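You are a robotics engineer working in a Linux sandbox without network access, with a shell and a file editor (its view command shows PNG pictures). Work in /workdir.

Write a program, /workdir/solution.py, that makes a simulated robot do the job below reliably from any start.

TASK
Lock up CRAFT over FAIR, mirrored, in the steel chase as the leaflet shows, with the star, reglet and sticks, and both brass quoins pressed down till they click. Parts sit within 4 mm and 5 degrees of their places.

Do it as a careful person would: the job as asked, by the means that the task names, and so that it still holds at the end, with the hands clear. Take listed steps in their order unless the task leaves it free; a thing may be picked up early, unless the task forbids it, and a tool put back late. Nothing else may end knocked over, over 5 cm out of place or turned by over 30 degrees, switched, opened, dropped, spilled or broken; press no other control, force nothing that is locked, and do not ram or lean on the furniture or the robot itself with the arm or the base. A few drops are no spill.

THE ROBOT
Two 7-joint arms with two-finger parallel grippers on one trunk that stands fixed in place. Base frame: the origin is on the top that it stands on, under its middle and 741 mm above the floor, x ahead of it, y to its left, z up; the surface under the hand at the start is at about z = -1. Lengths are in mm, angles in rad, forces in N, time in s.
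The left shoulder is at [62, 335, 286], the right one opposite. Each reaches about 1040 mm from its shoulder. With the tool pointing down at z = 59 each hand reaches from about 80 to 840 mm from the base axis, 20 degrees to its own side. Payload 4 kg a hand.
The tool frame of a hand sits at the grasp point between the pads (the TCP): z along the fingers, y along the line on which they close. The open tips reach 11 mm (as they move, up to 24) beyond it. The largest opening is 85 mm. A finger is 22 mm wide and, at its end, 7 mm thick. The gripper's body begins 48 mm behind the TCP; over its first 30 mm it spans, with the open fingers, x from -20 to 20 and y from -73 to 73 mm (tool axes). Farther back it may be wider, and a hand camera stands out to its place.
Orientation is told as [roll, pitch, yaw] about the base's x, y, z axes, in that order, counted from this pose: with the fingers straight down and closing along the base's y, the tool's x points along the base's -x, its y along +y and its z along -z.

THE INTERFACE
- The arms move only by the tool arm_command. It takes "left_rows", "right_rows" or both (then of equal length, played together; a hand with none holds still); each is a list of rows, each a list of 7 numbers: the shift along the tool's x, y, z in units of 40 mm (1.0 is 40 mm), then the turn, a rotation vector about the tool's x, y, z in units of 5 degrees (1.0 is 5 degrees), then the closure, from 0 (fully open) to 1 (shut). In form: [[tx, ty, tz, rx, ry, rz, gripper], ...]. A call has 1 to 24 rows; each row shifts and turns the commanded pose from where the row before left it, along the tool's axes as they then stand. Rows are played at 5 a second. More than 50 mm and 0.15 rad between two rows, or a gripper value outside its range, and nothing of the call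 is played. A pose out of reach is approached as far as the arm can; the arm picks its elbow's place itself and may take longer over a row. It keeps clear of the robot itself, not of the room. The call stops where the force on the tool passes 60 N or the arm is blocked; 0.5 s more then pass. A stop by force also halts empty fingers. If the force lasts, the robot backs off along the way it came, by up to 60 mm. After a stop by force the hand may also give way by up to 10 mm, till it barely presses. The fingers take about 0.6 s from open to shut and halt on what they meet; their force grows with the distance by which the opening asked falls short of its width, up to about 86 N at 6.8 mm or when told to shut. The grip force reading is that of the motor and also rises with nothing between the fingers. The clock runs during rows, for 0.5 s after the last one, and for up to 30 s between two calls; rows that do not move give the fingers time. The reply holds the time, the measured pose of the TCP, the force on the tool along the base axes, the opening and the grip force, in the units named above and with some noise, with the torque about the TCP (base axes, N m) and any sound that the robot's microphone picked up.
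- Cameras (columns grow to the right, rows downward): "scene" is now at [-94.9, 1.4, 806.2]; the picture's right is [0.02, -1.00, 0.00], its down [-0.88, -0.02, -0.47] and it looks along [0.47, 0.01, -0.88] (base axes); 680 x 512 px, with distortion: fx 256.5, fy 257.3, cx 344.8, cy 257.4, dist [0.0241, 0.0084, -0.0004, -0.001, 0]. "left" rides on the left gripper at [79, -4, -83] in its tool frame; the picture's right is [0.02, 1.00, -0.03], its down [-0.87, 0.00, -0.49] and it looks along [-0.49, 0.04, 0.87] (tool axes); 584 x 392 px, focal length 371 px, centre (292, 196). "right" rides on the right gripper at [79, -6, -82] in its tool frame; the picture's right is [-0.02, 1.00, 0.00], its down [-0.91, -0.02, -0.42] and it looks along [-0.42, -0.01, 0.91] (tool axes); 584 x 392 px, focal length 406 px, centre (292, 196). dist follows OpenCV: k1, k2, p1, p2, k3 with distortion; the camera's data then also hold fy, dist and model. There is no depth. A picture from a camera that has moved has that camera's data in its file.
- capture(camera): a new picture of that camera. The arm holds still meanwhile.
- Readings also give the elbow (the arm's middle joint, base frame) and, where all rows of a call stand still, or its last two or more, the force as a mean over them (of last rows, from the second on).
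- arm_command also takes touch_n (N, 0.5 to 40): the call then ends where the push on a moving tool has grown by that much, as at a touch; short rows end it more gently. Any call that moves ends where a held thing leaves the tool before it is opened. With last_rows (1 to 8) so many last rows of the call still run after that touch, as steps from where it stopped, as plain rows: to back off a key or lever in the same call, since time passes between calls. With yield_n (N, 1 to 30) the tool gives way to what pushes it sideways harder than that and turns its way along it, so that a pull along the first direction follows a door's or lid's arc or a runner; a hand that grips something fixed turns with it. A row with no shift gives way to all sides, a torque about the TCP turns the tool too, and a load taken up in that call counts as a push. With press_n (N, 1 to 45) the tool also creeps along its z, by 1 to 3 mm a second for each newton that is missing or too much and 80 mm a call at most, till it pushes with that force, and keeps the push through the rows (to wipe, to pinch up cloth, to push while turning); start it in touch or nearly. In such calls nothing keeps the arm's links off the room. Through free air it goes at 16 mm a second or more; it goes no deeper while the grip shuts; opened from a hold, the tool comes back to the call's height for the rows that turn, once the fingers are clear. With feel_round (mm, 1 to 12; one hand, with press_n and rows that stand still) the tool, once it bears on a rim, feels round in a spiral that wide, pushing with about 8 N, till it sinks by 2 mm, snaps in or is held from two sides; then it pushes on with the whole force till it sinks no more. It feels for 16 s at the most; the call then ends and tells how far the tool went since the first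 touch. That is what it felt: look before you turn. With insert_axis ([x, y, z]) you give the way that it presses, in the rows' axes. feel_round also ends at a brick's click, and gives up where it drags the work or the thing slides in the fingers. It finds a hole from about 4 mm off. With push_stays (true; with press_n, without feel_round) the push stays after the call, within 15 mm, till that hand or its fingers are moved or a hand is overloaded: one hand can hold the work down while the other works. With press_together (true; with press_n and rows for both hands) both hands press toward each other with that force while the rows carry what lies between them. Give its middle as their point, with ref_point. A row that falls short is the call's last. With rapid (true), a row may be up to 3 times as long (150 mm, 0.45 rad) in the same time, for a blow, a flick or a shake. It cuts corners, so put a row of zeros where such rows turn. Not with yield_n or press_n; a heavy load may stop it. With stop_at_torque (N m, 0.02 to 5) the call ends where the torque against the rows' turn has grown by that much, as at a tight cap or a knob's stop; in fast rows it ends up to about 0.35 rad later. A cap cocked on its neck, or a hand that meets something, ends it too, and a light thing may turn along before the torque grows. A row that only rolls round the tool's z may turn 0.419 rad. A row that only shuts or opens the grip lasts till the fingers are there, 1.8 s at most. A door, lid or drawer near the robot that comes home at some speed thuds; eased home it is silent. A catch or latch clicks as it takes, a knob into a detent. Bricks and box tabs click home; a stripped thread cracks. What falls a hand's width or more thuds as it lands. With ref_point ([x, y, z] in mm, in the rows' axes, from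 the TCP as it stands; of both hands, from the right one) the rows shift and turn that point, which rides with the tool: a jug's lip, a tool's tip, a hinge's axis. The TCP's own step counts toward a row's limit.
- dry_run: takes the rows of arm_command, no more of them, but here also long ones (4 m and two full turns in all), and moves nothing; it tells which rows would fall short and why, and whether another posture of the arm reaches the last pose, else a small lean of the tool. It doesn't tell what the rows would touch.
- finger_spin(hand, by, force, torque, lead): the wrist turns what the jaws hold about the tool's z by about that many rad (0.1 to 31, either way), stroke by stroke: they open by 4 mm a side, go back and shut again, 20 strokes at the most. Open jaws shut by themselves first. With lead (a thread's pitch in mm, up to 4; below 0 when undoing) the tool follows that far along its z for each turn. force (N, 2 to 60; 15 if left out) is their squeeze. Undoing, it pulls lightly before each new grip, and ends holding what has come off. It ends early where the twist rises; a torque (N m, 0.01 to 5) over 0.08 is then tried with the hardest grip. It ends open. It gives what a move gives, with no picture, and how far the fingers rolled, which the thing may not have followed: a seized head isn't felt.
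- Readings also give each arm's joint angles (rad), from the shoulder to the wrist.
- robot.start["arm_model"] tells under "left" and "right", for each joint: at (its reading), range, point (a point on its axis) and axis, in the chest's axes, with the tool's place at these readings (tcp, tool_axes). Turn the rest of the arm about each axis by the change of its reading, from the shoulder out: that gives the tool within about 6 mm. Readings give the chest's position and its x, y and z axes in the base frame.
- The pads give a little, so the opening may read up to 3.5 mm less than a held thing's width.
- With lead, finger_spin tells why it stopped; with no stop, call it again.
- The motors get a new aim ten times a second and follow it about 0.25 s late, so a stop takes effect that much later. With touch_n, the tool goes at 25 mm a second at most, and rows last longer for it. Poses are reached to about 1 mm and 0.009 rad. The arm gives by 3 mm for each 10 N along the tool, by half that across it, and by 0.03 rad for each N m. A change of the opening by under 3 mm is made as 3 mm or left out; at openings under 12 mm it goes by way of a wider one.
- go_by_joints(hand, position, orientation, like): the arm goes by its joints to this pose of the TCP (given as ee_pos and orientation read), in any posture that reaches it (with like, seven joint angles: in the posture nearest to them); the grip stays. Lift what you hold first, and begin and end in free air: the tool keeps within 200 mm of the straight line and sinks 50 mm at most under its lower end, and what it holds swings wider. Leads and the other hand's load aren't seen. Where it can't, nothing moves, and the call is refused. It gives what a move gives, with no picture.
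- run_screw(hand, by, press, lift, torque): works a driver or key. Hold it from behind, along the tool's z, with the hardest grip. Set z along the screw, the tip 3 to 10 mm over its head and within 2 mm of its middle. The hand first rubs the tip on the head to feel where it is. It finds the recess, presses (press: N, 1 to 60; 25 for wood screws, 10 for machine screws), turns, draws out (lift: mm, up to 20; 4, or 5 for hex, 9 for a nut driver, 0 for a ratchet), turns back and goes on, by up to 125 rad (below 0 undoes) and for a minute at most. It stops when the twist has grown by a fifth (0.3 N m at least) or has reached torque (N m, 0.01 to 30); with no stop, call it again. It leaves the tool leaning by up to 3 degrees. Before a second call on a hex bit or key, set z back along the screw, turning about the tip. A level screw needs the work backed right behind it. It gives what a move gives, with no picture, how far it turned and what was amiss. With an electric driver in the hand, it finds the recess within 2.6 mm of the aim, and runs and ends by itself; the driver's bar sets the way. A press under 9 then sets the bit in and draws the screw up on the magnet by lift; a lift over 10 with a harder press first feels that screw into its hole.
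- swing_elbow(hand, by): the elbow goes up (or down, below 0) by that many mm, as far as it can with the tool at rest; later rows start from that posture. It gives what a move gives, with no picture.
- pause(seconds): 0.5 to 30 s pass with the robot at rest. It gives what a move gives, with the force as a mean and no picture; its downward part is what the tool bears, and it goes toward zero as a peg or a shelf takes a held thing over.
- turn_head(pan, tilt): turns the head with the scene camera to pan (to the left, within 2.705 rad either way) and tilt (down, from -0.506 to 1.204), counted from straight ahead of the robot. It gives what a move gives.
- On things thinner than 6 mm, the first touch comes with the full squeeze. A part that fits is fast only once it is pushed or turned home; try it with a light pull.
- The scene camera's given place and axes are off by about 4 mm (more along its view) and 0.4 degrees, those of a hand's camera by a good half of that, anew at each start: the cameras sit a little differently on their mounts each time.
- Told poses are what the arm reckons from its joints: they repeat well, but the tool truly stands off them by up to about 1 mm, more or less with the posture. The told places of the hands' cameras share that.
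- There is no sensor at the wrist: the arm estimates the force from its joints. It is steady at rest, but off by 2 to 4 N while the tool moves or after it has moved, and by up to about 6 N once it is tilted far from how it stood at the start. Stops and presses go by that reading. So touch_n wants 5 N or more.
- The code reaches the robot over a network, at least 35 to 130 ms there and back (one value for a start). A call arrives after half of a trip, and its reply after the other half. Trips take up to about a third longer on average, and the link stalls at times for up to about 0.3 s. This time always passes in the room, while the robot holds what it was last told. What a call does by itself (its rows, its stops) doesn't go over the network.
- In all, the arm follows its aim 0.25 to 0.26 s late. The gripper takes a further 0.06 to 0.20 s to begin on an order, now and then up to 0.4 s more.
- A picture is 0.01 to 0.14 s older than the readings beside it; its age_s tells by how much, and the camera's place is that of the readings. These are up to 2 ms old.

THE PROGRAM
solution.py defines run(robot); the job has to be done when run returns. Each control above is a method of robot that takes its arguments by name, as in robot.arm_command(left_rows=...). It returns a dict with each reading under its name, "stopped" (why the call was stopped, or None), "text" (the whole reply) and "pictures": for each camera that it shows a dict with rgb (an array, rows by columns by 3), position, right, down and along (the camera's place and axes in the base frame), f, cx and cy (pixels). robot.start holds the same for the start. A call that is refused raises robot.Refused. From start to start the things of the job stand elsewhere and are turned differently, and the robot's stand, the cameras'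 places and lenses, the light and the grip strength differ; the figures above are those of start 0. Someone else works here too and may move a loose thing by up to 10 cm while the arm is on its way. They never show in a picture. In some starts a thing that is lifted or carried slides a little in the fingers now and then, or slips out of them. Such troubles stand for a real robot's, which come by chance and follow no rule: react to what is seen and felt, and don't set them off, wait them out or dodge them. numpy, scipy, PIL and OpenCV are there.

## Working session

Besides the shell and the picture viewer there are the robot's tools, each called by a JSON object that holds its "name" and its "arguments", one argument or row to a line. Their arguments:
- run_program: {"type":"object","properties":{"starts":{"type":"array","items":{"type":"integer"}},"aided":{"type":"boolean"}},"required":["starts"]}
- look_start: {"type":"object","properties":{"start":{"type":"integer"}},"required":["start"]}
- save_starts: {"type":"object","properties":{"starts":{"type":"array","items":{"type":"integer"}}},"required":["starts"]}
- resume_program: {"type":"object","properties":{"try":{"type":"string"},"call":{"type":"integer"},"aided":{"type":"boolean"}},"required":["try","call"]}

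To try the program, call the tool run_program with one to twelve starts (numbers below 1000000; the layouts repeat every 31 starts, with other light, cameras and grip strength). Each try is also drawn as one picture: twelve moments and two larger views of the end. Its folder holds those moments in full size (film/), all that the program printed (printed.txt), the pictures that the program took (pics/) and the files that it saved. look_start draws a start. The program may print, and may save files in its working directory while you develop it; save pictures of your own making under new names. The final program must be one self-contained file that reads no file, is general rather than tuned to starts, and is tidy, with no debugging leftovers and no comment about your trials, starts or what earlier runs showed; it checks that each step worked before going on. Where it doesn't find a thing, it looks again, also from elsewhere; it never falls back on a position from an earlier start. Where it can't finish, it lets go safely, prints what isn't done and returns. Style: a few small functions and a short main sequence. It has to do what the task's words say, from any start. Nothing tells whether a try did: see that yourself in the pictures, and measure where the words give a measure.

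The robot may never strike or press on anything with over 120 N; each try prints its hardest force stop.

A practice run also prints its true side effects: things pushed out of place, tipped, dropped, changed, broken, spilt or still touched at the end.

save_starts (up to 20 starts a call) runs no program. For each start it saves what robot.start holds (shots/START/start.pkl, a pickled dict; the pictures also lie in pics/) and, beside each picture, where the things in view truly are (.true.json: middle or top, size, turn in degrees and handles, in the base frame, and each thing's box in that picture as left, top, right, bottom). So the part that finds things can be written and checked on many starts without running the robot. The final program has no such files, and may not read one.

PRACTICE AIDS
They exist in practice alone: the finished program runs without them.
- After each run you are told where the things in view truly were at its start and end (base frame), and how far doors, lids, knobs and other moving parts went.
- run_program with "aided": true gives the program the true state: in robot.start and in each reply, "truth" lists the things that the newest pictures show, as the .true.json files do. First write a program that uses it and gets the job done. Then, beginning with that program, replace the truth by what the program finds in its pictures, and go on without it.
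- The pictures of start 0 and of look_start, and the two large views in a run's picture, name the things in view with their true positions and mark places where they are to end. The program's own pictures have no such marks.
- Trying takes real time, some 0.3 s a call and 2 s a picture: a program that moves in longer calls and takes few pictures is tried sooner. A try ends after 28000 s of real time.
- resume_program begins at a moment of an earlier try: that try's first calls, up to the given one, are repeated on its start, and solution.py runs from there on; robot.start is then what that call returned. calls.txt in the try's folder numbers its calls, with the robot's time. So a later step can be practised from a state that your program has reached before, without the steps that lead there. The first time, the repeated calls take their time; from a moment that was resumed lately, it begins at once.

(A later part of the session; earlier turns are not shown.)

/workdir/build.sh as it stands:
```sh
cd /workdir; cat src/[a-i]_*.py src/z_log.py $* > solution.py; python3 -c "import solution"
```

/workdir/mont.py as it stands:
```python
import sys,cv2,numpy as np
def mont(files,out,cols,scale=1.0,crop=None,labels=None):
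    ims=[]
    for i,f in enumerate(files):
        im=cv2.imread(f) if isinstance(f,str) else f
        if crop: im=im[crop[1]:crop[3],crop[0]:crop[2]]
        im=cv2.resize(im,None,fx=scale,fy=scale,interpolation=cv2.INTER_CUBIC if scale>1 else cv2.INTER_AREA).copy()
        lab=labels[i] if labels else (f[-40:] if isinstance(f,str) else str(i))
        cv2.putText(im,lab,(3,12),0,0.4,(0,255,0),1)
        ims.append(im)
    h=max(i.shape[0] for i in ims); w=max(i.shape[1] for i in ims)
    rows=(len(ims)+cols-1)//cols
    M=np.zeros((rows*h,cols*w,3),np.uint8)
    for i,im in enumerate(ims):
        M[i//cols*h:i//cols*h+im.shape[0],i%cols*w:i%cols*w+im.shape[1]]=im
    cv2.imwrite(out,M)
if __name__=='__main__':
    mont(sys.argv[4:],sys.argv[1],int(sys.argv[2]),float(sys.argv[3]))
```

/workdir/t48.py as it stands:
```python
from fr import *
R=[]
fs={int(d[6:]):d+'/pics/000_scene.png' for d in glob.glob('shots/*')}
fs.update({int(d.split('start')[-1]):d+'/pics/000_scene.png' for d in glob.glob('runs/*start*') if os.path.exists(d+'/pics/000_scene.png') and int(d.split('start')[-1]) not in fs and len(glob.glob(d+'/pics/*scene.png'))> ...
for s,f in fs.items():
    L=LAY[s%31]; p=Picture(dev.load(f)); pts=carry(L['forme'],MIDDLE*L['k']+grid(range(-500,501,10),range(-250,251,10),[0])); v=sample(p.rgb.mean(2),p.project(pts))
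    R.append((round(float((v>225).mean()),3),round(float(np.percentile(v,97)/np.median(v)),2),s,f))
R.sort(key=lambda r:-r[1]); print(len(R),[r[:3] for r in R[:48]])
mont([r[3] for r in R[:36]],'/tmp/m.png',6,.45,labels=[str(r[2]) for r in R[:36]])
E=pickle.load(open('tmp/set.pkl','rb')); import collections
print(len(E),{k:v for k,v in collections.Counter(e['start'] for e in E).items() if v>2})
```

{"name": "run_program", "arguments": {
  "starts": [28,392,194,190,103,127]
}}

```text
start 28: the program ran to its end; ended at 351 s after 200 calls; force stops 0; side effects: none; picture: runs/033_start28/film.png
truly, at the start (base frame, mm): letter c type block middle [542.0, -213.0, 7.0], turned -5.0 degrees; letter r type block middle [139.0, 271.0, 7.0], turned -170.0 degrees; letter a type block middle [407.0, 188.0, 7.0], turned -38.0 degrees; letter f type block middle [206.0, 158.0, 7.0], turned 146.0 degrees; letter t type block middle [97.0, -160.0, 7.0], turned 63.0 degrees; letter f type block middle [328.0, -112.0, 7.0], turned -86.0 degrees; letter a type block middle [245.0, -202.0, 7.0], turned 58.0 degrees; letter i type block middle [408.0, 402.0, 7.0], turned -65.0 degrees; letter r type block middle [450.0, -283.0, 7.0], turned 169.0 degrees; star type block middle [372.0, 467.0, 7.0], turned 76.0 degrees; thin red reglet middle [269.0, 338.0, 4.0], turned -8.0 degrees; short spacing stick middle [283.0, 263.0, 4.0], turned -54.0 degrees; long spacing stick middle [446.0, 14.0, 4.0], turned -79.0 degrees; short quoin middle [325.0, -380.0, 4.0], turned 174.0 degrees; long quoin middle [441.0, -363.0, 4.0], turned 21.0 degrees; letter s type block middle [413.0, -169.0, 8.0], turned -70.0 degrees
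truly, at the end (base frame, mm): letter c type block middle [542.0, -213.0, 7.0], turned -5.0 degrees; letter r type block middle [139.0, 271.0, 7.0], turned -170.0 degrees; letter a type block middle [407.0, 188.0, 7.0], turned -38.0 degrees; letter f type block middle [206.0, 158.0, 7.0], turned 146.0 degrees; letter t type block middle [97.0, -160.0, 7.0], turned 63.0 degrees; letter f type block middle [328.0, -112.0, 7.0], turned -86.0 degrees; letter a type block middle [245.0, -202.0, 7.0], turned 58.0 degrees; letter i type block middle [408.0, 402.0, 7.0], turned -65.0 degrees; letter r type block middle [450.0, -283.0, 7.0], turned 169.0 degrees; star type block middle [372.0, 467.0, 7.0], turned 76.0 degrees; thin red reglet middle [269.0, 338.0, 4.0], turned -8.0 degrees; short spacing stick middle [283.0, 263.0, 4.0], turned -54.0 degrees; long spacing stick middle [446.0, 14.0, 4.0], turned -79.0 degrees; short quoin middle [325.0, -380.0, 4.0], turned 174.0 degrees; long quoin middle [441.0, -363.0, 4.0], turned 21.0 degrees; letter s type block middle [413.0, -169.0, 8.0], turned -70.0 degrees

start 392: the program ran to its end; ended at 360 s after 200 calls; force stops 0; side effects: none; picture: runs/033_start392/film.png
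truly, at the start (base frame, mm): letter c type block middle [284.0, -305.0, 3.0], turned 91.0 degrees; letter r type block middle [365.0, 241.0, 3.0], turned -78.0 degrees; letter a type block middle [439.0, 232.0, 3.0], turned 22.0 degrees; letter f type block middle [506.0, -495.0, 3.0], turned -91.0 degrees; letter t type block middle [267.0, 60.0, 3.0], turned -14.0 degrees; letter f type block middle [258.0, -377.0, 3.0], turned -19.0 degrees; letter a type block middle [173.0, 238.0, 3.0], turned -1.0 degrees; letter i type block middle [247.0, -443.0, 3.0], turned -34.0 degrees; letter r type block middle [205.0, -330.0, 3.0], turned -159.0 degrees; star type block middle [227.0, 336.0, 3.0], turned -3.0 degrees; thin red reglet middle [411.0, -202.0, -1.0], turned 93.0 degrees; short spacing stick middle [431.0, 356.0, -1.0], turned -174.0 degrees; long spacing stick middle [130.0, 91.0, -1.0], turned 75.0 degrees; short quoin middle [71.0, -231.0, -1.0], turned -86.0 degrees; long quoin middle [340.0, -482.0, -1.0], turned -65.0 degrees; letter o type block middle [489.0, 137.0, 3.0], turned -54.0 degrees
truly, at the end (base frame, mm): letter c type block middle [284.0, -305.0, 3.0], turned 91.0 degrees; letter r type block middle [365.0, 241.0, 3.0], turned -78.0 degrees; letter a type block middle [439.0, 232.0, 3.0], turned 22.0 degrees; letter f type block middle [506.0, -495.0, 3.0], turned -91.0 degrees; letter t type block middle [267.0, 60.0, 3.0], turned -14.0 degrees; letter f type block middle [258.0, -377.0, 3.0], turned -19.0 degrees; letter a type block middle [173.0, 238.0, 3.0], turned -1.0 degrees; letter i type block middle [247.0, -443.0, 3.0], turned -34.0 degrees; letter r type block middle [205.0, -330.0, 3.0], turned -159.0 degrees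; star type block middle [227.0, 336.0, 3.0], turned -3.0 degrees; thin red reglet middle [411.0, -202.0, -1.0], turned 93.0 degrees; short spacing stick middle [431.0, 356.0, -1.0], turned -174.0 degrees; long spacing stick middle [130.0, 91.0, -1.0], turned 75.0 degrees; short quoin middle [71.0, -231.0, -1.0], turned -86.0 degrees; long quoin middle [340.0, -482.0, -1.0], turned -65.0 degrees; letter o type block middle [489.0, 137.0, 3.0], turned -54.0 degrees

start 194: the program ran to its end; ended at 365 s after 202 calls; force stops 0; side effects: none; picture: runs/033_start194/film.png
truly, at the start (base frame, mm): letter c type block middle [414.0, 266.0, 3.0], turned -153.0 degrees; letter r type block middle [171.0, 28.0, 3.0], turned 133.0 degrees; letter f type block middle [249.0, 303.0, 3.0], turned -157.0 degrees; letter t type block middle [348.0, -173.0, 3.0], turned 15.0 degrees; letter f type block middle [119.0, -185.0, 3.0], turned -86.0 degrees; letter a type block middle [272.0, -142.0, 3.0], turned -3.0 degrees; letter i type block middle [424.0, -98.0, 3.0], turned 155.0 degrees; letter r type block middle [320.0, 267.0, 3.0], turned -13.0 degrees; star type block middle [148.0, 210.0, 3.0], turned 140.0 degrees; thin red reglet middle [459.0, 57.0, -1.0], turned 105.0 degrees; short spacing stick middle [238.0, -305.0, -1.0], turned 176.0 degrees; long spacing stick middle [265.0, 358.0, -1.0], turned 6.0 degrees; short quoin middle [493.0, -214.0, -1.0], turned -45.0 degrees; long quoin middle [324.0, 576.0, -1.0], turned -42.0 degrees; poster leaflet middle [604.0, 90.0, 121.0], turned -90.0 degrees; steel chase middle [311.0, 84.0, 1.0], turned -90.0 degrees
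truly, at the end (base frame, mm): letter c type block middle [414.0, 266.0, 3.0], turned -153.0 degrees; letter r type block middle [171.0, 28.0, 3.0], turned 133.0 degrees; letter f type block middle [249.0, 303.0, 3.0], turned -157.0 degrees; letter t type block middle [348.0, -173.0, 3.0], turned 15.0 degrees; letter f type block middle [119.0, -185.0, 3.0], turned -86.0 degrees; letter a type block middle [272.0, -142.0, 3.0], turned -3.0 degrees; letter i type block middle [424.0, -98.0, 3.0], turned 155.0 degrees; letter r type block middle [320.0, 267.0, 3.0], turned -13.0 degrees; star type block middle [148.0, 210.0, 3.0], turned 140.0 degrees; thin red reglet middle [459.0, 57.0, -1.0], turned 105.0 degrees; short spacing stick middle [238.0, -305.0, -1.0], turned 176.0 degrees; long spacing stick middle [265.0, 358.0, -1.0], turned 6.0 degrees; short quoin middle [493.0, -214.0, -1.0], turned -45.0 degrees; long quoin middle [324.0, 576.0, -1.0], turned -42.0 degrees; letter s type block middle [431.0, -179.0, 13.0], turned -105.0 degrees; steel chase middle [311.0, 84.0, 1.0], turned -90.0 degrees

start 190: the program ran to its end; ended at 351 s after 196 calls; force stops 0; side effects: none; picture: runs/033_start190/film.png
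truly, at the start (base frame, mm): letter c type block middle [701.0, -9.0, 5.0], turned -49.0 degrees; letter r type block middle [982.0, -43.0, 5.0], turned 88.0 degrees; letter a type block middle [84.0, -167.0, 5.0], turned 116.0 degrees; letter f type block middle [717.0, -257.0, 5.0], turned -141.0 degrees; letter t type block middle [159.0, -154.0, 5.0], turned -136.0 degrees; letter f type block middle [304.0, 139.0, 5.0], turned 176.0 degrees; letter a type block middle [198.0, 217.0, 5.0], turned 3.0 degrees; letter i type block middle [709.0, 41.0, 5.0], turned 103.0 degrees; letter r type block middle [364.0, 136.0, 5.0], turned 139.0 degrees; star type block middle [219.0, -15.0, 5.0], turned 73.0 degrees; thin red reglet middle [792.0, -236.0, 2.0], turned 86.0 degrees; short spacing stick middle [149.0, 72.0, 2.0], turned 35.0 degrees; long spacing stick middle [519.0, -184.0, 2.0], turned 3.0 degrees; short quoin middle [892.0, -69.0, 2.0], turned -81.0 degrees; long quoin middle [779.0, 98.0, 2.0], turned 29.0 degrees; poster leaflet middle [456.0, -334.0, 125.0], turned 172.0 degrees
truly, at the end (base frame, mm): letter c type block middle [701.0, -9.0, 5.0], turned -49.0 degrees; letter r type block middle [982.0, -43.0, 5.0], turned 88.0 degrees; letter a type block middle [84.0, -167.0, 5.0], turned 116.0 degrees; letter f type block middle [717.0, -257.0, 5.0], turned -141.0 degrees; letter t type block middle [159.0, -154.0, 5.0], turned -136.0 degrees; letter f type block middle [304.0, 139.0, 5.0], turned 176.0 degrees; letter a type block middle [198.0, 217.0, 5.0], turned 3.0 degrees; letter i type block middle [709.0, 41.0, 5.0], turned 103.0 degrees; letter r type block middle [364.0, 136.0, 5.0], turned 139.0 degrees; star type block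 middle [219.0, -15.0, 5.0], turned 73.0 degrees; thin red reglet middle [792.0, -236.0, 2.0], turned 86.0 degrees; short spacing stick middle [149.0, 72.0, 2.0], turned 35.0 degrees; long spacing stick middle [519.0, -184.0, 2.0], turned 3.0 degrees; short quoin middle [940.0, -86.0, 2.0], turned -81.0 degrees; long quoin middle [779.0, 98.0, 2.0], turned 29.0 degrees; letter o type block middle [720.0, -118.0, 6.0], turned 152.0 degrees

start 103: the program ran to its end; ended at 346 s after 194 calls; force stops 0; side effects: none; picture: runs/033_start103/film.png
truly, at the start (base frame, mm): letter c type block middle [254.0, 260.0, 6.0], turned -66.0 degrees; letter r type block middle [246.0, -330.0, 6.0], turned -141.0 degrees; letter a type block middle [363.0, 198.0, 6.0], turned 95.0 degrees; letter f type block middle [145.0, 7.0, 6.0], turned -113.0 degrees; letter t type block middle [348.0, -168.0, 6.0], turned -175.0 degrees; letter f type block middle [272.0, -175.0, 6.0], turned 120.0 degrees; letter a type block middle [202.0, -78.0, 6.0], turned -43.0 degrees; letter i type block middle [207.0, 38.0, 6.0], turned -65.0 degrees; letter r type block middle [457.0, 12.0, 6.0], turned -101.0 degrees; star type block middle [320.0, -268.0, 6.0], turned 27.0 degrees; thin red reglet middle [486.0, -101.0, 2.0], turned 108.0 degrees; short spacing stick middle [336.0, -394.0, 2.0], turned -141.0 degrees; long spacing stick middle [331.0, 438.0, 2.0], turned 168.0 degrees; short quoin middle [335.0, 335.0, 2.0], turned -15.0 degrees; long quoin middle [321.0, 502.0, 2.0], turned -158.0 degrees; letter o type block middle [405.0, 340.0, 6.0], turned -79.0 degrees
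truly, at the end (base frame, mm): letter c type block middle [254.0, 260.0, 6.0], turned -66.0 degrees; letter r type block middle [246.0, -330.0, 6.0], turned -141.0 degrees; letter a type block middle [363.0, 198.0, 6.0], turned 95.0 degrees; letter f type block middle [145.0, 7.0, 6.0], turned -113.0 degrees; letter t type block middle [348.0, -168.0, 6.0], turned -175.0 degrees; letter f type block middle [272.0, -175.0, 6.0], turned 120.0 degrees; letter a type block middle [202.0, -78.0, 6.0], turned -43.0 degrees; letter i type block middle [207.0, 38.0, 6.0], turned -65.0 degrees; letter r type block middle [457.0, 12.0, 6.0], turned -101.0 degrees; star type block middle [320.0, -268.0, 6.0], turned 27.0 degrees; thin red reglet middle [486.0, -101.0, 2.0], turned 108.0 degrees; short spacing stick middle [336.0, -394.0, 2.0], turned -141.0 degrees; long spacing stick middle [331.0, 438.0, 2.0], turned 168.0 degrees; short quoin middle [335.0, 335.0, 2.0], turned -15.0 degrees; long quoin middle [321.0, 502.0, 2.0], turned -158.0 degrees; letter o type block middle [405.0, 340.0, 6.0], turned -79.0 degrees

start 127: the program ran to its end; ended at 355 s after 200 calls; force stops 0; side effects: none; picture: runs/033_start127/film.png
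truly, at the start (base frame, mm): letter c type block middle [471.0, 265.0, 3.0], turned -117.0 degrees; letter r type block middle [114.0, 244.0, 3.0], turned 57.0 degrees; letter a type block middle [342.0, -489.0, 3.0], turned 144.0 degrees; letter f type block middle [491.0, -460.0, 3.0], turned 7.0 degrees; letter t type block middle [332.0, -558.0, 3.0], turned -99.0 degrees; letter f type block middle [556.0, -425.0, 3.0], turned 155.0 degrees; letter a type block middle [358.0, -316.0, 3.0], turned 141.0 degrees; letter i type block middle [587.0, 217.0, 3.0], turned 58.0 degrees; letter r type block middle [166.0, -55.0, 3.0], turned -134.0 degrees; star type block middle [313.0, 254.0, 3.0], turned 70.0 degrees; thin red reglet middle [475.0, -17.0, 0.0], turned 88.0 degrees; short spacing stick middle [360.0, 133.0, 0.0], turned 65.0 degrees; long spacing stick middle [459.0, 340.0, 0.0], turned -13.0 degrees; short quoin middle [248.0, -280.0, 0.0], turned 105.0 degrees; long quoin middle [405.0, -418.0, 0.0], turned 180.0 degrees; poster leaflet middle [590.0, -120.0, 118.0], turned -91.0 degrees
truly, at the end (base frame, mm): letter c type block middle [471.0, 265.0, 3.0], turned -117.0 degrees; letter r type block middle [114.0, 244.0, 3.0], turned 57.0 degrees; letter a type block middle [342.0, -489.0, 3.0], turned 144.0 degrees; letter f type block middle [491.0, -460.0, 3.0], turned 7.0 degrees; letter t type block middle [332.0, -558.0, 3.0], turned -99.0 degrees; letter f type block middle [556.0, -425.0, 3.0], turned 155.0 degrees; letter a type block middle [358.0, -316.0, 3.0], turned 141.0 degrees; letter i type block middle [587.0, 217.0, 3.0], turned 58.0 degrees; letter r type block middle [166.0, -55.0, 3.0], turned -134.0 degrees; star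 type block middle [313.0, 254.0, 3.0], turned 70.0 degrees; thin red reglet middle [475.0, -17.0, 0.0], turned 88.0 degrees; short spacing stick middle [360.0, 133.0, 0.0], turned 65.0 degrees; long spacing stick middle [459.0, 340.0, 0.0], turned -13.0 degrees; short quoin middle [248.0, -280.0, 0.0], turned 105.0 degrees; long quoin middle [405.0, -418.0, 0.0], turned 180.0 degrees; letter o type block middle [440.0, 204.0, 3.0], turned -101.0 degrees
```

```bash
cd /workdir; for r in runs/033_*; do echo $r; grep -h 'calibrated\|failed\|light\|CRASH\|END' $r/log.txt | sed 's/\] \[.*\] /] /' | cut -c1-200; done; python3 rl.py 5 .65 033_start28:1,3,9,13,31 033_start194:13,15,31,33,34 033_start190:13,15,31,33,35 033_start103:13,15,31,33,35 033_start127:13,15,31,33,35 033_start392:13,15,31,33,35
```

```text
runs/033_start103
36/6 calibrated left [0.   0.   4.72] 0.978 359 0.8466981132075472
65/12 calibrated right [0.   0.   5.29] 0.979 319 0.8506666666666667
65/12 light [121. 124. 124. 125. 126. 126. 138. 138. 138. 139. 143. 143. 143. 177. 230. 233. 233.]
194/48 END 300 37
runs/033_start127
35/6 calibrated left [0.   0.   9.32] 1.09 374 0.8130434782608695
63/12 calibrated right [0.   0.   9.44] 1.092 307 0.8387978142076503
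63/12 light [124. 127. 131. 133. 139. 142. 142. 152. 153. 157. 160. 162. 179. 209. 219. 222.]
200/48 END 302 37
runs/033_start190
35/6 calibrated left [0.   0.   6.49] 1.008 305 0.7901554404145078
63/12 calibrated right [0.   0.   6.61] 1.003 363 0.8853658536585366
63/12 light [119. 121. 126. 127. 128. 131. 134. 138. 138. 143. 208. 209. 215. 240. 248.]
195/48 END 310 39
runs/033_start194
36/6 calibrated left [0.  0.  9.4] 1.116 377 0.8891509433962265
64/12 calibrated right [0.   0.   9.85] 1.123 339 0.87146529562982
64/12 light [ 94.  99. 104. 105. 106. 107. 109. 111. 114. 116. 127. 131. 137. 220.]
202/48 END 305 37
runs/033_start28
35/6 calibrated left [0.   0.   4.34] 1.005 372 0.851258581235698
64/12 calibrated right [0.  0.  4.8] 1.007 290 0.8708708708708709
64/12 light [127. 130. 130. 133. 138. 140. 141. 147. 158. 175. 178. 192. 209. 219. 227. 251. 251.]
200/48 END 314 41
runs/033_start392
35/6 calibrated left [0.   0.   9.41] 1.106 402 0.8701298701298701
64/12 calibrated right [0.   0.   9.41] 1.114 354 0.9053708439897699
64/12 light [119. 131. 133. 133. 137. 138. 139. 143. 145. 148. 154. 156. 159. 236. 252. 253. 253.]
200/48 END 306 37
```

View /tmp/m.png

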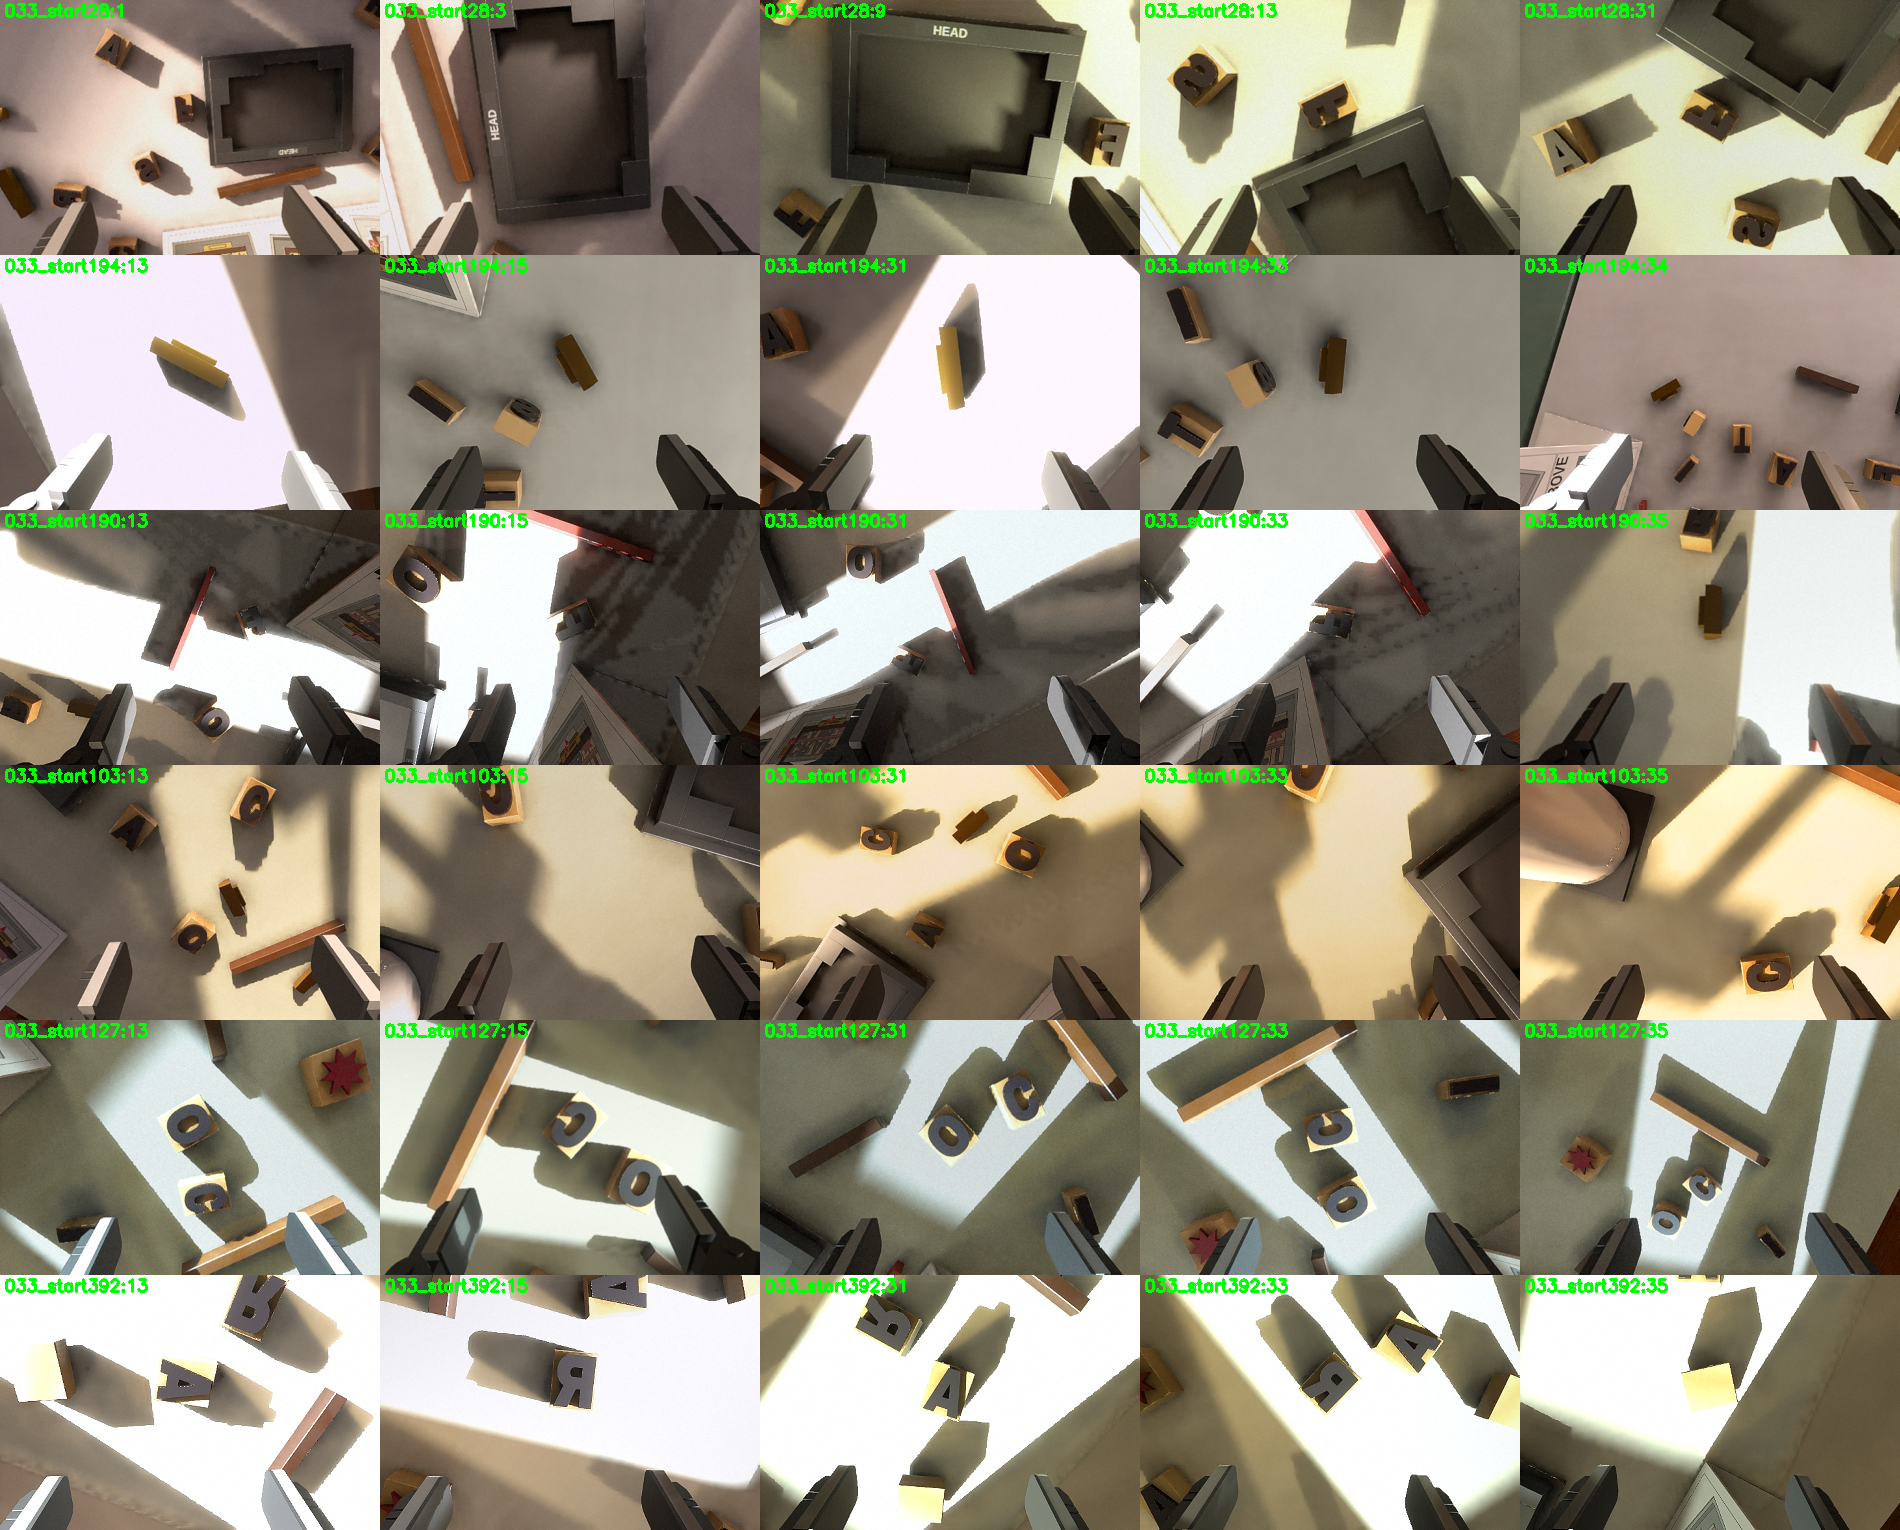

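{"name": "save_starts", "arguments": {
  "starts": [1000,1001,1002,1003,1004,1005,1006,1007,1008,1009,1010,1011,1012,1013,1014,1015,1016,1017,1018,1019]
}}

```text
shots/1000: start.pkl, pics/000_scene.true.json, pics/000_right.true.json, pics/000_left.true.json
shots/1001: start.pkl, pics/000_scene.true.json, pics/000_right.true.json, pics/000_left.true.json
shots/1002: start.pkl, pics/000_scene.true.json, pics/000_right.true.json, pics/000_left.true.json
shots/1003: start.pkl, pics/000_scene.true.json, pics/000_right.true.json, pics/000_left.true.json
shots/1004: start.pkl, pics/000_scene.true.json, pics/000_right.true.json, pics/000_left.true.json
shots/1005: start.pkl, pics/000_scene.true.json, pics/000_right.true.json, pics/000_left.true.json
shots/1006: start.pkl, pics/000_scene.true.json, pics/000_right.true.json, pics/000_left.true.json
shots/1007: start.pkl, pics/000_scene.true.json, pics/000_right.true.json, pics/000_left.true.json
shots/1008: start.pkl, pics/000_scene.true.json, pics/000_right.true.json, pics/000_left.true.json
shots/1009: start.pkl, pics/000_scene.true.json, pics/000_right.true.json, pics/000_left.true.json
shots/1010: start.pkl, pics/000_scene.true.json, pics/000_right.true.json, pics/000_left.true.json
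shots/1011: start.pkl, pics/000_scene.true.json, pics/000_right.true.json, pics/000_left.true.json
shots/1012: start.pkl, pics/000_scene.true.json, pics/000_right.true.json, pics/000_left.true.json
shots/1013: start.pkl, pics/000_scene.true.json, pics/000_right.true.json, pics/000_left.true.json
shots/1014: start.pkl, pics/000_scene.true.json, pics/000_right.true.json, pics/000_left.true.json
shots/1015: start.pkl, pics/000_scene.true.json, pics/000_right.true.json, pics/000_left.true.json
shots/1016: start.pkl, pics/000_scene.true.json, pics/000_right.true.json, pics/000_left.true.json
shots/1017: start.pkl, pics/000_scene.true.json, pics/000_right.true.json, pics/000_left.true.json
shots/1018: start.pkl, pics/000_scene.true.json, pics/000_right.true.json, pics/000_left.true.json
shots/1019: start.pkl, pics/000_scene.true.json, pics/000_right.true.json, pics/000_left.true.json
```

{"name": "save_starts", "arguments": {
  "starts": [1020,1021,1022,1023,1024,1025,1026,1027,1028,1029,1030,1031,1032,1033,1034,1035,1036,1037,1038,1039]
}}

```text
shots/1020: start.pkl, pics/000_scene.true.json, pics/000_right.true.json, pics/000_left.true.json
shots/1021: start.pkl, pics/000_scene.true.json, pics/000_right.true.json, pics/000_left.true.json
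shots/1022: start.pkl, pics/000_scene.true.json, pics/000_right.true.json, pics/000_left.true.json
shots/1023: start.pkl, pics/000_scene.true.json, pics/000_right.true.json, pics/000_left.true.json
shots/1024: start.pkl, pics/000_scene.true.json, pics/000_right.true.json, pics/000_left.true.json
shots/1025: start.pkl, pics/000_scene.true.json, pics/000_right.true.json, pics/000_left.true.json
shots/1026: start.pkl, pics/000_scene.true.json, pics/000_right.true.json, pics/000_left.true.json
shots/1027: start.pkl, pics/000_scene.true.json, pics/000_right.true.json, pics/000_left.true.json
shots/1028: start.pkl, pics/000_scene.true.json, pics/000_right.true.json, pics/000_left.true.json
shots/1029: start.pkl, pics/000_scene.true.json, pics/000_right.true.json, pics/000_left.true.json
shots/1030: start.pkl, pics/000_scene.true.json, pics/000_right.true.json, pics/000_left.true.json
shots/1031: start.pkl, pics/000_scene.true.json, pics/000_right.true.json, pics/000_left.true.json
shots/1032: start.pkl, pics/000_scene.true.json, pics/000_right.true.json, pics/000_left.true.json
shots/1033: start.pkl, pics/000_scene.true.json, pics/000_right.true.json, pics/000_left.true.json
shots/1034: start.pkl, pics/000_scene.true.json, pics/000_right.true.json, pics/000_left.true.json
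shots/1035: start.pkl, pics/000_scene.true.json, pics/000_right.true.json, pics/000_left.true.json
shots/1036: start.pkl, pics/000_scene.true.json, pics/000_right.true.json, pics/000_left.true.json
shots/1037: start.pkl, pics/000_scene.true.json, pics/000_right.true.json, pics/000_left.true.json
shots/1038: start.pkl, pics/000_scene.true.json, pics/000_right.true.json, pics/000_left.true.json
shots/1039: start.pkl, pics/000_scene.true.json, pics/000_right.true.json, pics/000_left.true.json
```

```bash
cd /workdir && sed -i 's/^for s,f in fs.items():/for s,f in [(s,f) for s,f in fs.items() if s>=1000]:/; s/R\[:36\]/R[:8]/g; s/R\[:48\]/R[:8]/; s/m.png.,6,/m.png'"'"',4,/' t48.py && python3 t48.py | head -1; sed -i 's/\[:6\]\]/[:5]]/' tmp/z_sun.py; sh build.sh tmp/z_sun.py
```

```text
40 [(0.283, 1.77, 1024), (0.043, 1.73, 1037), (0.013, 1.67, 1012), (0.109, 1.65, 1020), (0.032, 1.58, 1017), (0.12, 1.57, 1013), (0.102, 1.54, 1001), (0.004, 1.49, 1035)]
```

View /tmp/m.png

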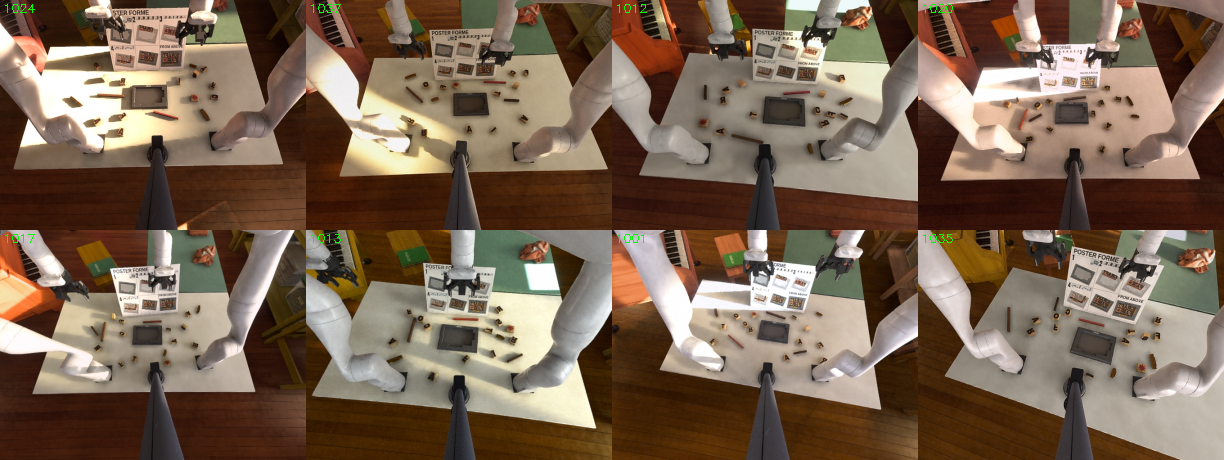

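{"name": "run_program", "arguments": {
  "starts": [1024,10,135,347,108,184,260]
}}

```text
start 1024: the program ran to its end; ended at 318 s after 183 calls; force stops 0; side effects: none; picture: runs/036_start1024/film.png
truly, at the start (base frame, mm): letter c type block middle [321.0, -340.0, 7.0], turned -10.0 degrees; letter r type block middle [564.0, 378.0, 7.0], turned -42.0 degrees; letter a type block middle [186.0, 327.0, 7.0], turned -148.0 degrees; letter f type block middle [213.0, 189.0, 7.0], turned -139.0 degrees; letter t type block middle [523.0, -305.0, 7.0], turned 37.0 degrees; letter f type block middle [398.0, -344.0, 7.0], turned 63.0 degrees; letter a type block middle [123.0, 192.0, 7.0], turned -106.0 degrees; letter i type block middle [436.0, -143.0, 7.0], turned 81.0 degrees; letter r type block middle [444.0, 203.0, 7.0], turned -96.0 degrees; star type block middle [318.0, -224.0, 7.0], turned -99.0 degrees; thin red reglet middle [216.0, -51.0, 4.0], turned 72.0 degrees; short spacing stick middle [316.0, 470.0, 4.0], turned -129.0 degrees; long spacing stick middle [349.0, 271.0, 4.0], turned 85.0 degrees; short quoin middle [551.0, -239.0, 4.0], turned -26.0 degrees; long quoin middle [213.0, -274.0, 4.0], turned 26.0 degrees; poster leaflet middle [632.0, 46.0, 136.0], turned -90.0 degrees
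truly, at the end (base frame, mm): letter c type block middle [321.0, -340.0, 7.0], turned -10.0 degrees; letter r type block middle [564.0, 378.0, 7.0], turned -42.0 degrees; letter a type block middle [186.0, 327.0, 7.0], turned -148.0 degrees; letter f type block middle [213.0, 189.0, 7.0], turned -139.0 degrees; letter t type block middle [523.0, -305.0, 7.0], turned 37.0 degrees; letter f type block middle [398.0, -344.0, 7.0], turned 63.0 degrees; letter a type block middle [123.0, 192.0, 7.0], turned -106.0 degrees; letter i type block middle [436.0, -143.0, 7.0], turned 81.0 degrees; letter r type block middle [444.0, 203.0, 7.0], turned -96.0 degrees; star type block middle [318.0, -224.0, 7.0], turned -99.0 degrees; thin red reglet middle [216.0, -51.0, 4.0], turned 72.0 degrees; short spacing stick middle [316.0, 470.0, 4.0], turned -129.0 degrees; long spacing stick middle [349.0, 271.0, 4.0], turned 85.0 degrees; short quoin middle [551.0, -239.0, 4.0], turned -26.0 degrees; long quoin middle [213.0, -274.0, 4.0], turned 26.0 degrees; letter o type block middle [469.0, 312.0, 13.0], turned 45.0 degrees

start 10: the program ran to its end; ended at 340 s after 187 calls; force stops 0; side effects: none; picture: runs/036_start10/film.png
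truly, at the start (base frame, mm): letter c type block middle [254.0, 260.0, 6.0], turned -66.0 degrees; letter r type block middle [246.0, -330.0, 6.0], turned -141.0 degrees; letter a type block middle [363.0, 198.0, 6.0], turned 95.0 degrees; letter f type block middle [145.0, 7.0, 6.0], turned -113.0 degrees; letter t type block middle [348.0, -168.0, 6.0], turned -175.0 degrees; letter f type block middle [272.0, -175.0, 6.0], turned 120.0 degrees; letter a type block middle [202.0, -78.0, 6.0], turned -43.0 degrees; letter i type block middle [207.0, 38.0, 6.0], turned -65.0 degrees; letter r type block middle [457.0, 12.0, 6.0], turned -101.0 degrees; star type block middle [320.0, -268.0, 6.0], turned 27.0 degrees; thin red reglet middle [486.0, -101.0, 2.0], turned 108.0 degrees; short spacing stick middle [336.0, -394.0, 2.0], turned -141.0 degrees; long spacing stick middle [331.0, 438.0, 2.0], turned 168.0 degrees; short quoin middle [335.0, 335.0, 2.0], turned -15.0 degrees; long quoin middle [321.0, 502.0, 2.0], turned -158.0 degrees; letter o type block middle [405.0, 340.0, 6.0], turned -79.0 degrees
truly, at the end (base frame, mm): letter c type block middle [254.0, 260.0, 6.0], turned -66.0 degrees; letter r type block middle [246.0, -330.0, 6.0], turned -141.0 degrees; letter a type block middle [363.0, 198.0, 6.0], turned 95.0 degrees; letter f type block middle [145.0, 7.0, 6.0], turned -113.0 degrees; letter t type block middle [348.0, -168.0, 6.0], turned -175.0 degrees; letter f type block middle [272.0, -175.0, 6.0], turned 120.0 degrees; letter a type block middle [202.0, -78.0, 6.0], turned -43.0 degrees; letter i type block middle [207.0, 38.0, 6.0], turned -65.0 degrees; letter r type block middle [457.0, 12.0, 6.0], turned -101.0 degrees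; star type block middle [320.0, -268.0, 6.0], turned 27.0 degrees; thin red reglet middle [486.0, -101.0, 2.0], turned 108.0 degrees; short spacing stick middle [336.0, -394.0, 2.0], turned -141.0 degrees; long spacing stick middle [331.0, 438.0, 2.0], turned 168.0 degrees; short quoin middle [335.0, 335.0, 2.0], turned -15.0 degrees; long quoin middle [321.0, 502.0, 2.0], turned -158.0 degrees; letter o type block middle [405.0, 340.0, 6.0], turned -79.0 degrees

start 135: the program ran to its end; ended at 362 s after 190 calls; force stops 0; side effects: none; picture: runs/036_start135/film.png
truly, at the start (base frame, mm): letter c type block middle [328.0, -394.0, 5.0], turned 133.0 degrees; letter r type block middle [156.0, -292.0, 5.0], turned -122.0 degrees; letter a type block middle [633.0, -155.0, 5.0], turned -90.0 degrees; letter f type block middle [300.0, -83.0, 5.0], turned -176.0 degrees; letter t type block middle [233.0, 341.0, 5.0], turned 50.0 degrees; letter f type block middle [287.0, -227.0, 5.0], turned -52.0 degrees; letter a type block middle [128.0, 2.0, 5.0], turned -148.0 degrees; letter i type block middle [440.0, 166.0, 5.0], turned 3.0 degrees; star type block middle [342.0, 473.0, 5.0], turned -22.0 degrees; thin red reglet middle [185.0, 399.0, 1.0], turned 0.0 degrees; short spacing stick middle [487.0, -195.0, 1.0], turned 37.0 degrees; long spacing stick middle [452.0, 3.0, 1.0], turned -90.0 degrees; short quoin middle [422.0, 528.0, 1.0], turned -20.0 degrees; long quoin middle [310.0, 260.0, 1.0], turned -163.0 degrees; poster leaflet middle [609.0, 191.0, 129.0], turned -89.0 degrees; letter o type block middle [408.0, 326.0, 14.0], turned -63.0 degrees
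truly, at the end (base frame, mm): letter c type block middle [328.0, -394.0, 5.0], turned 133.0 degrees; letter r type block middle [156.0, -292.0, 5.0], turned -122.0 degrees; letter a type block middle [633.0, -155.0, 5.0], turned -90.0 degrees; letter f type block middle [300.0, -83.0, 5.0], turned -176.0 degrees; letter t type block middle [233.0, 341.0, 5.0], turned 50.0 degrees; letter f type block middle [287.0, -227.0, 5.0], turned -52.0 degrees; letter a type block middle [128.0, 2.0, 5.0], turned -148.0 degrees; letter i type block middle [440.0, 166.0, 5.0], turned 3.0 degrees; star type block middle [342.0, 473.0, 5.0], turned -22.0 degrees; thin red reglet middle [185.0, 399.0, 1.0], turned 0.0 degrees; short spacing stick middle [487.0, -195.0, 1.0], turned 37.0 degrees; long spacing stick middle [452.0, 3.0, 1.0], turned -90.0 degrees; short quoin middle [422.0, 528.0, 1.0], turned -20.0 degrees; long quoin middle [310.0, 260.0, 1.0], turned -163.0 degrees; poster leaflet middle [609.0, 191.0, 129.0], turned -89.0 degrees; steel chase middle [314.0, 94.0, 3.0], turned -92.0 degrees

start 347: the program ran to its end; ended at 345 s after 184 calls; force stops 0; side effects: none; picture: runs/036_start347/film.png
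truly, at the start (base frame, mm): letter c type block middle [212.0, -35.0, 3.0], turned 86.0 degrees; letter r type block middle [148.0, -236.0, 3.0], turned 141.0 degrees; letter a type block middle [669.0, 13.0, 3.0], turned 179.0 degrees; letter f type block middle [257.0, 30.0, 3.0], turned 111.0 degrees; letter t type block middle [350.0, 147.0, 3.0], turned 109.0 degrees; letter f type block middle [646.0, 236.0, 3.0], turned -41.0 degrees; letter a type block middle [302.0, -146.0, 3.0], turned -176.0 degrees; letter i type block middle [228.0, 108.0, 3.0], turned -42.0 degrees; letter r type block middle [627.0, -42.0, 3.0], turned -169.0 degrees; star type block middle [738.0, 205.0, 3.0], turned 69.0 degrees; thin red reglet middle [587.0, -131.0, -1.0], turned -180.0 degrees; short spacing stick middle [155.0, 84.0, -1.0], turned -84.0 degrees; long spacing stick middle [898.0, 50.0, -1.0], turned 92.0 degrees; short quoin middle [782.0, 17.0, -1.0], turned 34.0 degrees; long quoin middle [808.0, -130.0, -1.0], turned -9.0 degrees; poster leaflet middle [484.0, -291.0, 116.0], turned -179.0 degrees
truly, at the end (base frame, mm): letter c type block middle [212.0, -35.0, 3.0], turned 86.0 degrees; letter r type block middle [148.0, -236.0, 3.0], turned 141.0 degrees; letter a type block middle [669.0, 13.0, 3.0], turned 179.0 degrees; letter f type block middle [257.0, 30.0, 3.0], turned 111.0 degrees; letter t type block middle [350.0, 147.0, 3.0], turned 109.0 degrees; letter f type block middle [646.0, 236.0, 3.0], turned -41.0 degrees; letter a type block middle [302.0, -146.0, 3.0], turned -176.0 degrees; letter i type block middle [228.0, 108.0, 3.0], turned -42.0 degrees; letter r type block middle [627.0, -42.0, 3.0], turned -169.0 degrees; star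 type block middle [738.0, 205.0, 3.0], turned 69.0 degrees; thin red reglet middle [587.0, -131.0, -1.0], turned -180.0 degrees; short spacing stick middle [155.0, 84.0, -1.0], turned -84.0 degrees; long spacing stick middle [898.0, 50.0, -1.0], turned 92.0 degrees; short quoin middle [782.0, 17.0, -1.0], turned 34.0 degrees; long quoin middle [808.0, -130.0, -1.0], turned -9.0 degrees; letter o type block middle [717.0, -141.0, 2.0], turned -129.0 degrees

start 108: the program ran to its end; ended at 287 s after 168 calls; force stops 0; side effects: none; picture: runs/036_start108/film.png
truly, at the start (base frame, mm): letter c type block middle [273.0, 136.0, 8.0], turned -139.0 degrees; letter r type block middle [440.0, -543.0, 8.0], turned 74.0 degrees; letter a type block middle [325.0, 96.0, 8.0], turned -34.0 degrees; letter f type block middle [496.0, -399.0, 8.0], turned -45.0 degrees; letter t type block middle [475.0, 67.0, 8.0], turned 165.0 degrees; letter f type block middle [251.0, -530.0, 8.0], turned -15.0 degrees; letter a type block middle [127.0, 47.0, 8.0], turned 58.0 degrees; letter i type block middle [430.0, 23.0, 8.0], turned 101.0 degrees; letter r type block middle [137.0, -283.0, 8.0], turned -83.0 degrees; star type block middle [397.0, -305.0, 8.0], turned -86.0 degrees; thin red reglet middle [338.0, 216.0, 5.0], turned 4.0 degrees; short spacing stick middle [416.0, -455.0, 5.0], turned -86.0 degrees; long spacing stick middle [457.0, -107.0, 5.0], turned -94.0 degrees; short quoin middle [205.0, -333.0, 5.0], turned 125.0 degrees; long quoin middle [251.0, 294.0, 5.0], turned 50.0 degrees; letter o type block middle [402.0, 119.0, 15.0], turned 105.0 degrees
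truly, at the end (base frame, mm): letter c type block middle [273.0, 136.0, 8.0], turned -139.0 degrees; letter r type block middle [440.0, -543.0, 8.0], turned 74.0 degrees; letter a type block middle [325.0, 96.0, 8.0], turned -34.0 degrees; letter f type block middle [496.0, -399.0, 8.0], turned -45.0 degrees; letter t type block middle [475.0, 67.0, 8.0], turned 165.0 degrees; letter f type block middle [251.0, -530.0, 8.0], turned -15.0 degrees; letter a type block middle [127.0, 47.0, 8.0], turned 58.0 degrees; letter i type block middle [430.0, 23.0, 8.0], turned 101.0 degrees; letter r type block middle [137.0, -283.0, 8.0], turned -83.0 degrees; star type block middle [397.0, -305.0, 8.0], turned -86.0 degrees; thin red reglet middle [338.0, 216.0, 5.0], turned 4.0 degrees; short spacing stick middle [416.0, -455.0, 5.0], turned -86.0 degrees; long spacing stick middle [457.0, -107.0, 5.0], turned -94.0 degrees; short quoin middle [205.0, -333.0, 5.0], turned 125.0 degrees; long quoin middle [251.0, 294.0, 5.0], turned 50.0 degrees; letter o type block middle [402.0, 119.0, 15.0], turned 105.0 degrees

start 184: the program ran to its end; ended at 343 s after 187 calls; force stops 0; side effects: none; picture: runs/036_start184/film.png
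truly, at the start (base frame, mm): letter c type block middle [415.0, -365.0, 2.0], turned -43.0 degrees; letter r type block middle [367.0, 158.0, 2.0], turned -29.0 degrees; letter a type block middle [283.0, -335.0, 2.0], turned -121.0 degrees; letter f type block middle [351.0, 230.0, 2.0], turned 9.0 degrees; letter t type block middle [432.0, 273.0, 2.0], turned 91.0 degrees; letter f type block middle [412.0, -217.0, 2.0], turned -69.0 degrees; letter a type block middle [365.0, 328.0, 2.0], turned 174.0 degrees; letter i type block middle [484.0, -154.0, 2.0], turned 1.0 degrees; letter r type block middle [332.0, -383.0, 2.0], turned -110.0 degrees; star type block middle [242.0, 233.0, 2.0], turned 100.0 degrees; thin red reglet middle [235.0, 329.0, -2.0], turned 18.0 degrees; short spacing stick middle [264.0, 422.0, -2.0], turned 14.0 degrees; long spacing stick middle [442.0, -42.0, -2.0], turned -86.0 degrees; short quoin middle [338.0, -270.0, -2.0], turned -9.0 degrees; long quoin middle [249.0, -250.0, -2.0], turned 118.0 degrees; poster leaflet middle [613.0, 51.0, 128.0], turned -84.0 degrees
truly, at the end (base frame, mm): letter c type block middle [415.0, -365.0, 2.0], turned -43.0 degrees; letter r type block middle [367.0, 158.0, 2.0], turned -29.0 degrees; letter a type block middle [283.0, -335.0, 2.0], turned -121.0 degrees; letter f type block middle [351.0, 230.0, 2.0], turned 9.0 degrees; letter t type block middle [432.0, 273.0, 2.0], turned 91.0 degrees; letter f type block middle [412.0, -217.0, 2.0], turned -69.0 degrees; letter a type block middle [365.0, 328.0, 2.0], turned 174.0 degrees; letter i type block middle [484.0, -154.0, 2.0], turned 1.0 degrees; letter r type block middle [332.0, -383.0, 2.0], turned -110.0 degrees;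 star type block middle [242.0, 233.0, 2.0], turned 100.0 degrees; thin red reglet middle [235.0, 329.0, -2.0], turned 18.0 degrees; short spacing stick middle [264.0, 422.0, -2.0], turned 14.0 degrees; long spacing stick middle [442.0, -42.0, -2.0], turned -86.0 degrees; short quoin middle [338.0, -270.0, -2.0], turned -9.0 degrees; long quoin middle [249.0, -250.0, -2.0], turned 118.0 degrees; letter o type block middle [410.0, 212.0, 3.0], turned -86.0 degrees

start 260: the program ran to its end; ended at 313 s after 180 calls; force stops 0; side effects: none; picture: runs/036_start260/film.png
truly, at the start (base frame, mm): letter c type block middle [422.0, 114.0, 6.0], turned -94.0 degrees; letter r type block middle [254.0, 296.0, 6.0], turned 45.0 degrees; letter a type block middle [335.0, 289.0, 6.0], turned -140.0 degrees; letter f type block middle [305.0, 162.0, 6.0], turned 94.0 degrees; letter t type block middle [361.0, -261.0, 6.0], turned 14.0 degrees; letter f type block middle [360.0, -404.0, 6.0], turned -94.0 degrees; letter a type block middle [294.0, -234.0, 6.0], turned 160.0 degrees; letter i type block middle [73.0, -65.0, 6.0], turned 167.0 degrees; letter r type block middle [462.0, -411.0, 6.0], turned 73.0 degrees; star type block middle [161.0, -319.0, 6.0], turned 176.0 degrees; thin red reglet middle [384.0, -34.0, 2.0], turned -96.0 degrees; short spacing stick middle [474.0, 196.0, 2.0], turned -1.0 degrees; long spacing stick middle [314.0, 450.0, 2.0], turned -161.0 degrees; short quoin middle [109.0, -184.0, 2.0], turned 76.0 degrees; long quoin middle [209.0, -382.0, 2.0], turned 11.0 degrees; poster leaflet middle [546.0, -80.0, 134.0], turned -97.0 degrees
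truly, at the end (base frame, mm): letter c type block middle [422.0, 114.0, 6.0], turned -94.0 degrees; letter r type block middle [254.0, 296.0, 6.0], turned 45.0 degrees; letter a type block middle [335.0, 289.0, 6.0], turned -140.0 degrees; letter f type block middle [305.0, 162.0, 6.0], turned 94.0 degrees; letter t type block middle [361.0, -261.0, 6.0], turned 14.0 degrees; letter f type block middle [360.0, -404.0, 6.0], turned -94.0 degrees; letter a type block middle [294.0, -234.0, 6.0], turned 160.0 degrees; letter i type block middle [73.0, -65.0, 6.0], turned 167.0 degrees; letter r type block middle [462.0, -411.0, 6.0], turned 73.0 degrees; star type block middle [161.0, -319.0, 6.0], turned 176.0 degrees; thin red reglet middle [384.0, -34.0, 2.0], turned -96.0 degrees; short spacing stick middle [474.0, 196.0, 2.0], turned -1.0 degrees; long spacing stick middle [314.0, 450.0, 2.0], turned -161.0 degrees; short quoin middle [109.0, -184.0, 2.0], turned 76.0 degrees; long quoin middle [209.0, -382.0, 2.0], turned 11.0 degrees; letter o type block middle [381.0, 176.0, 6.0], turned -99.0 degrees
```

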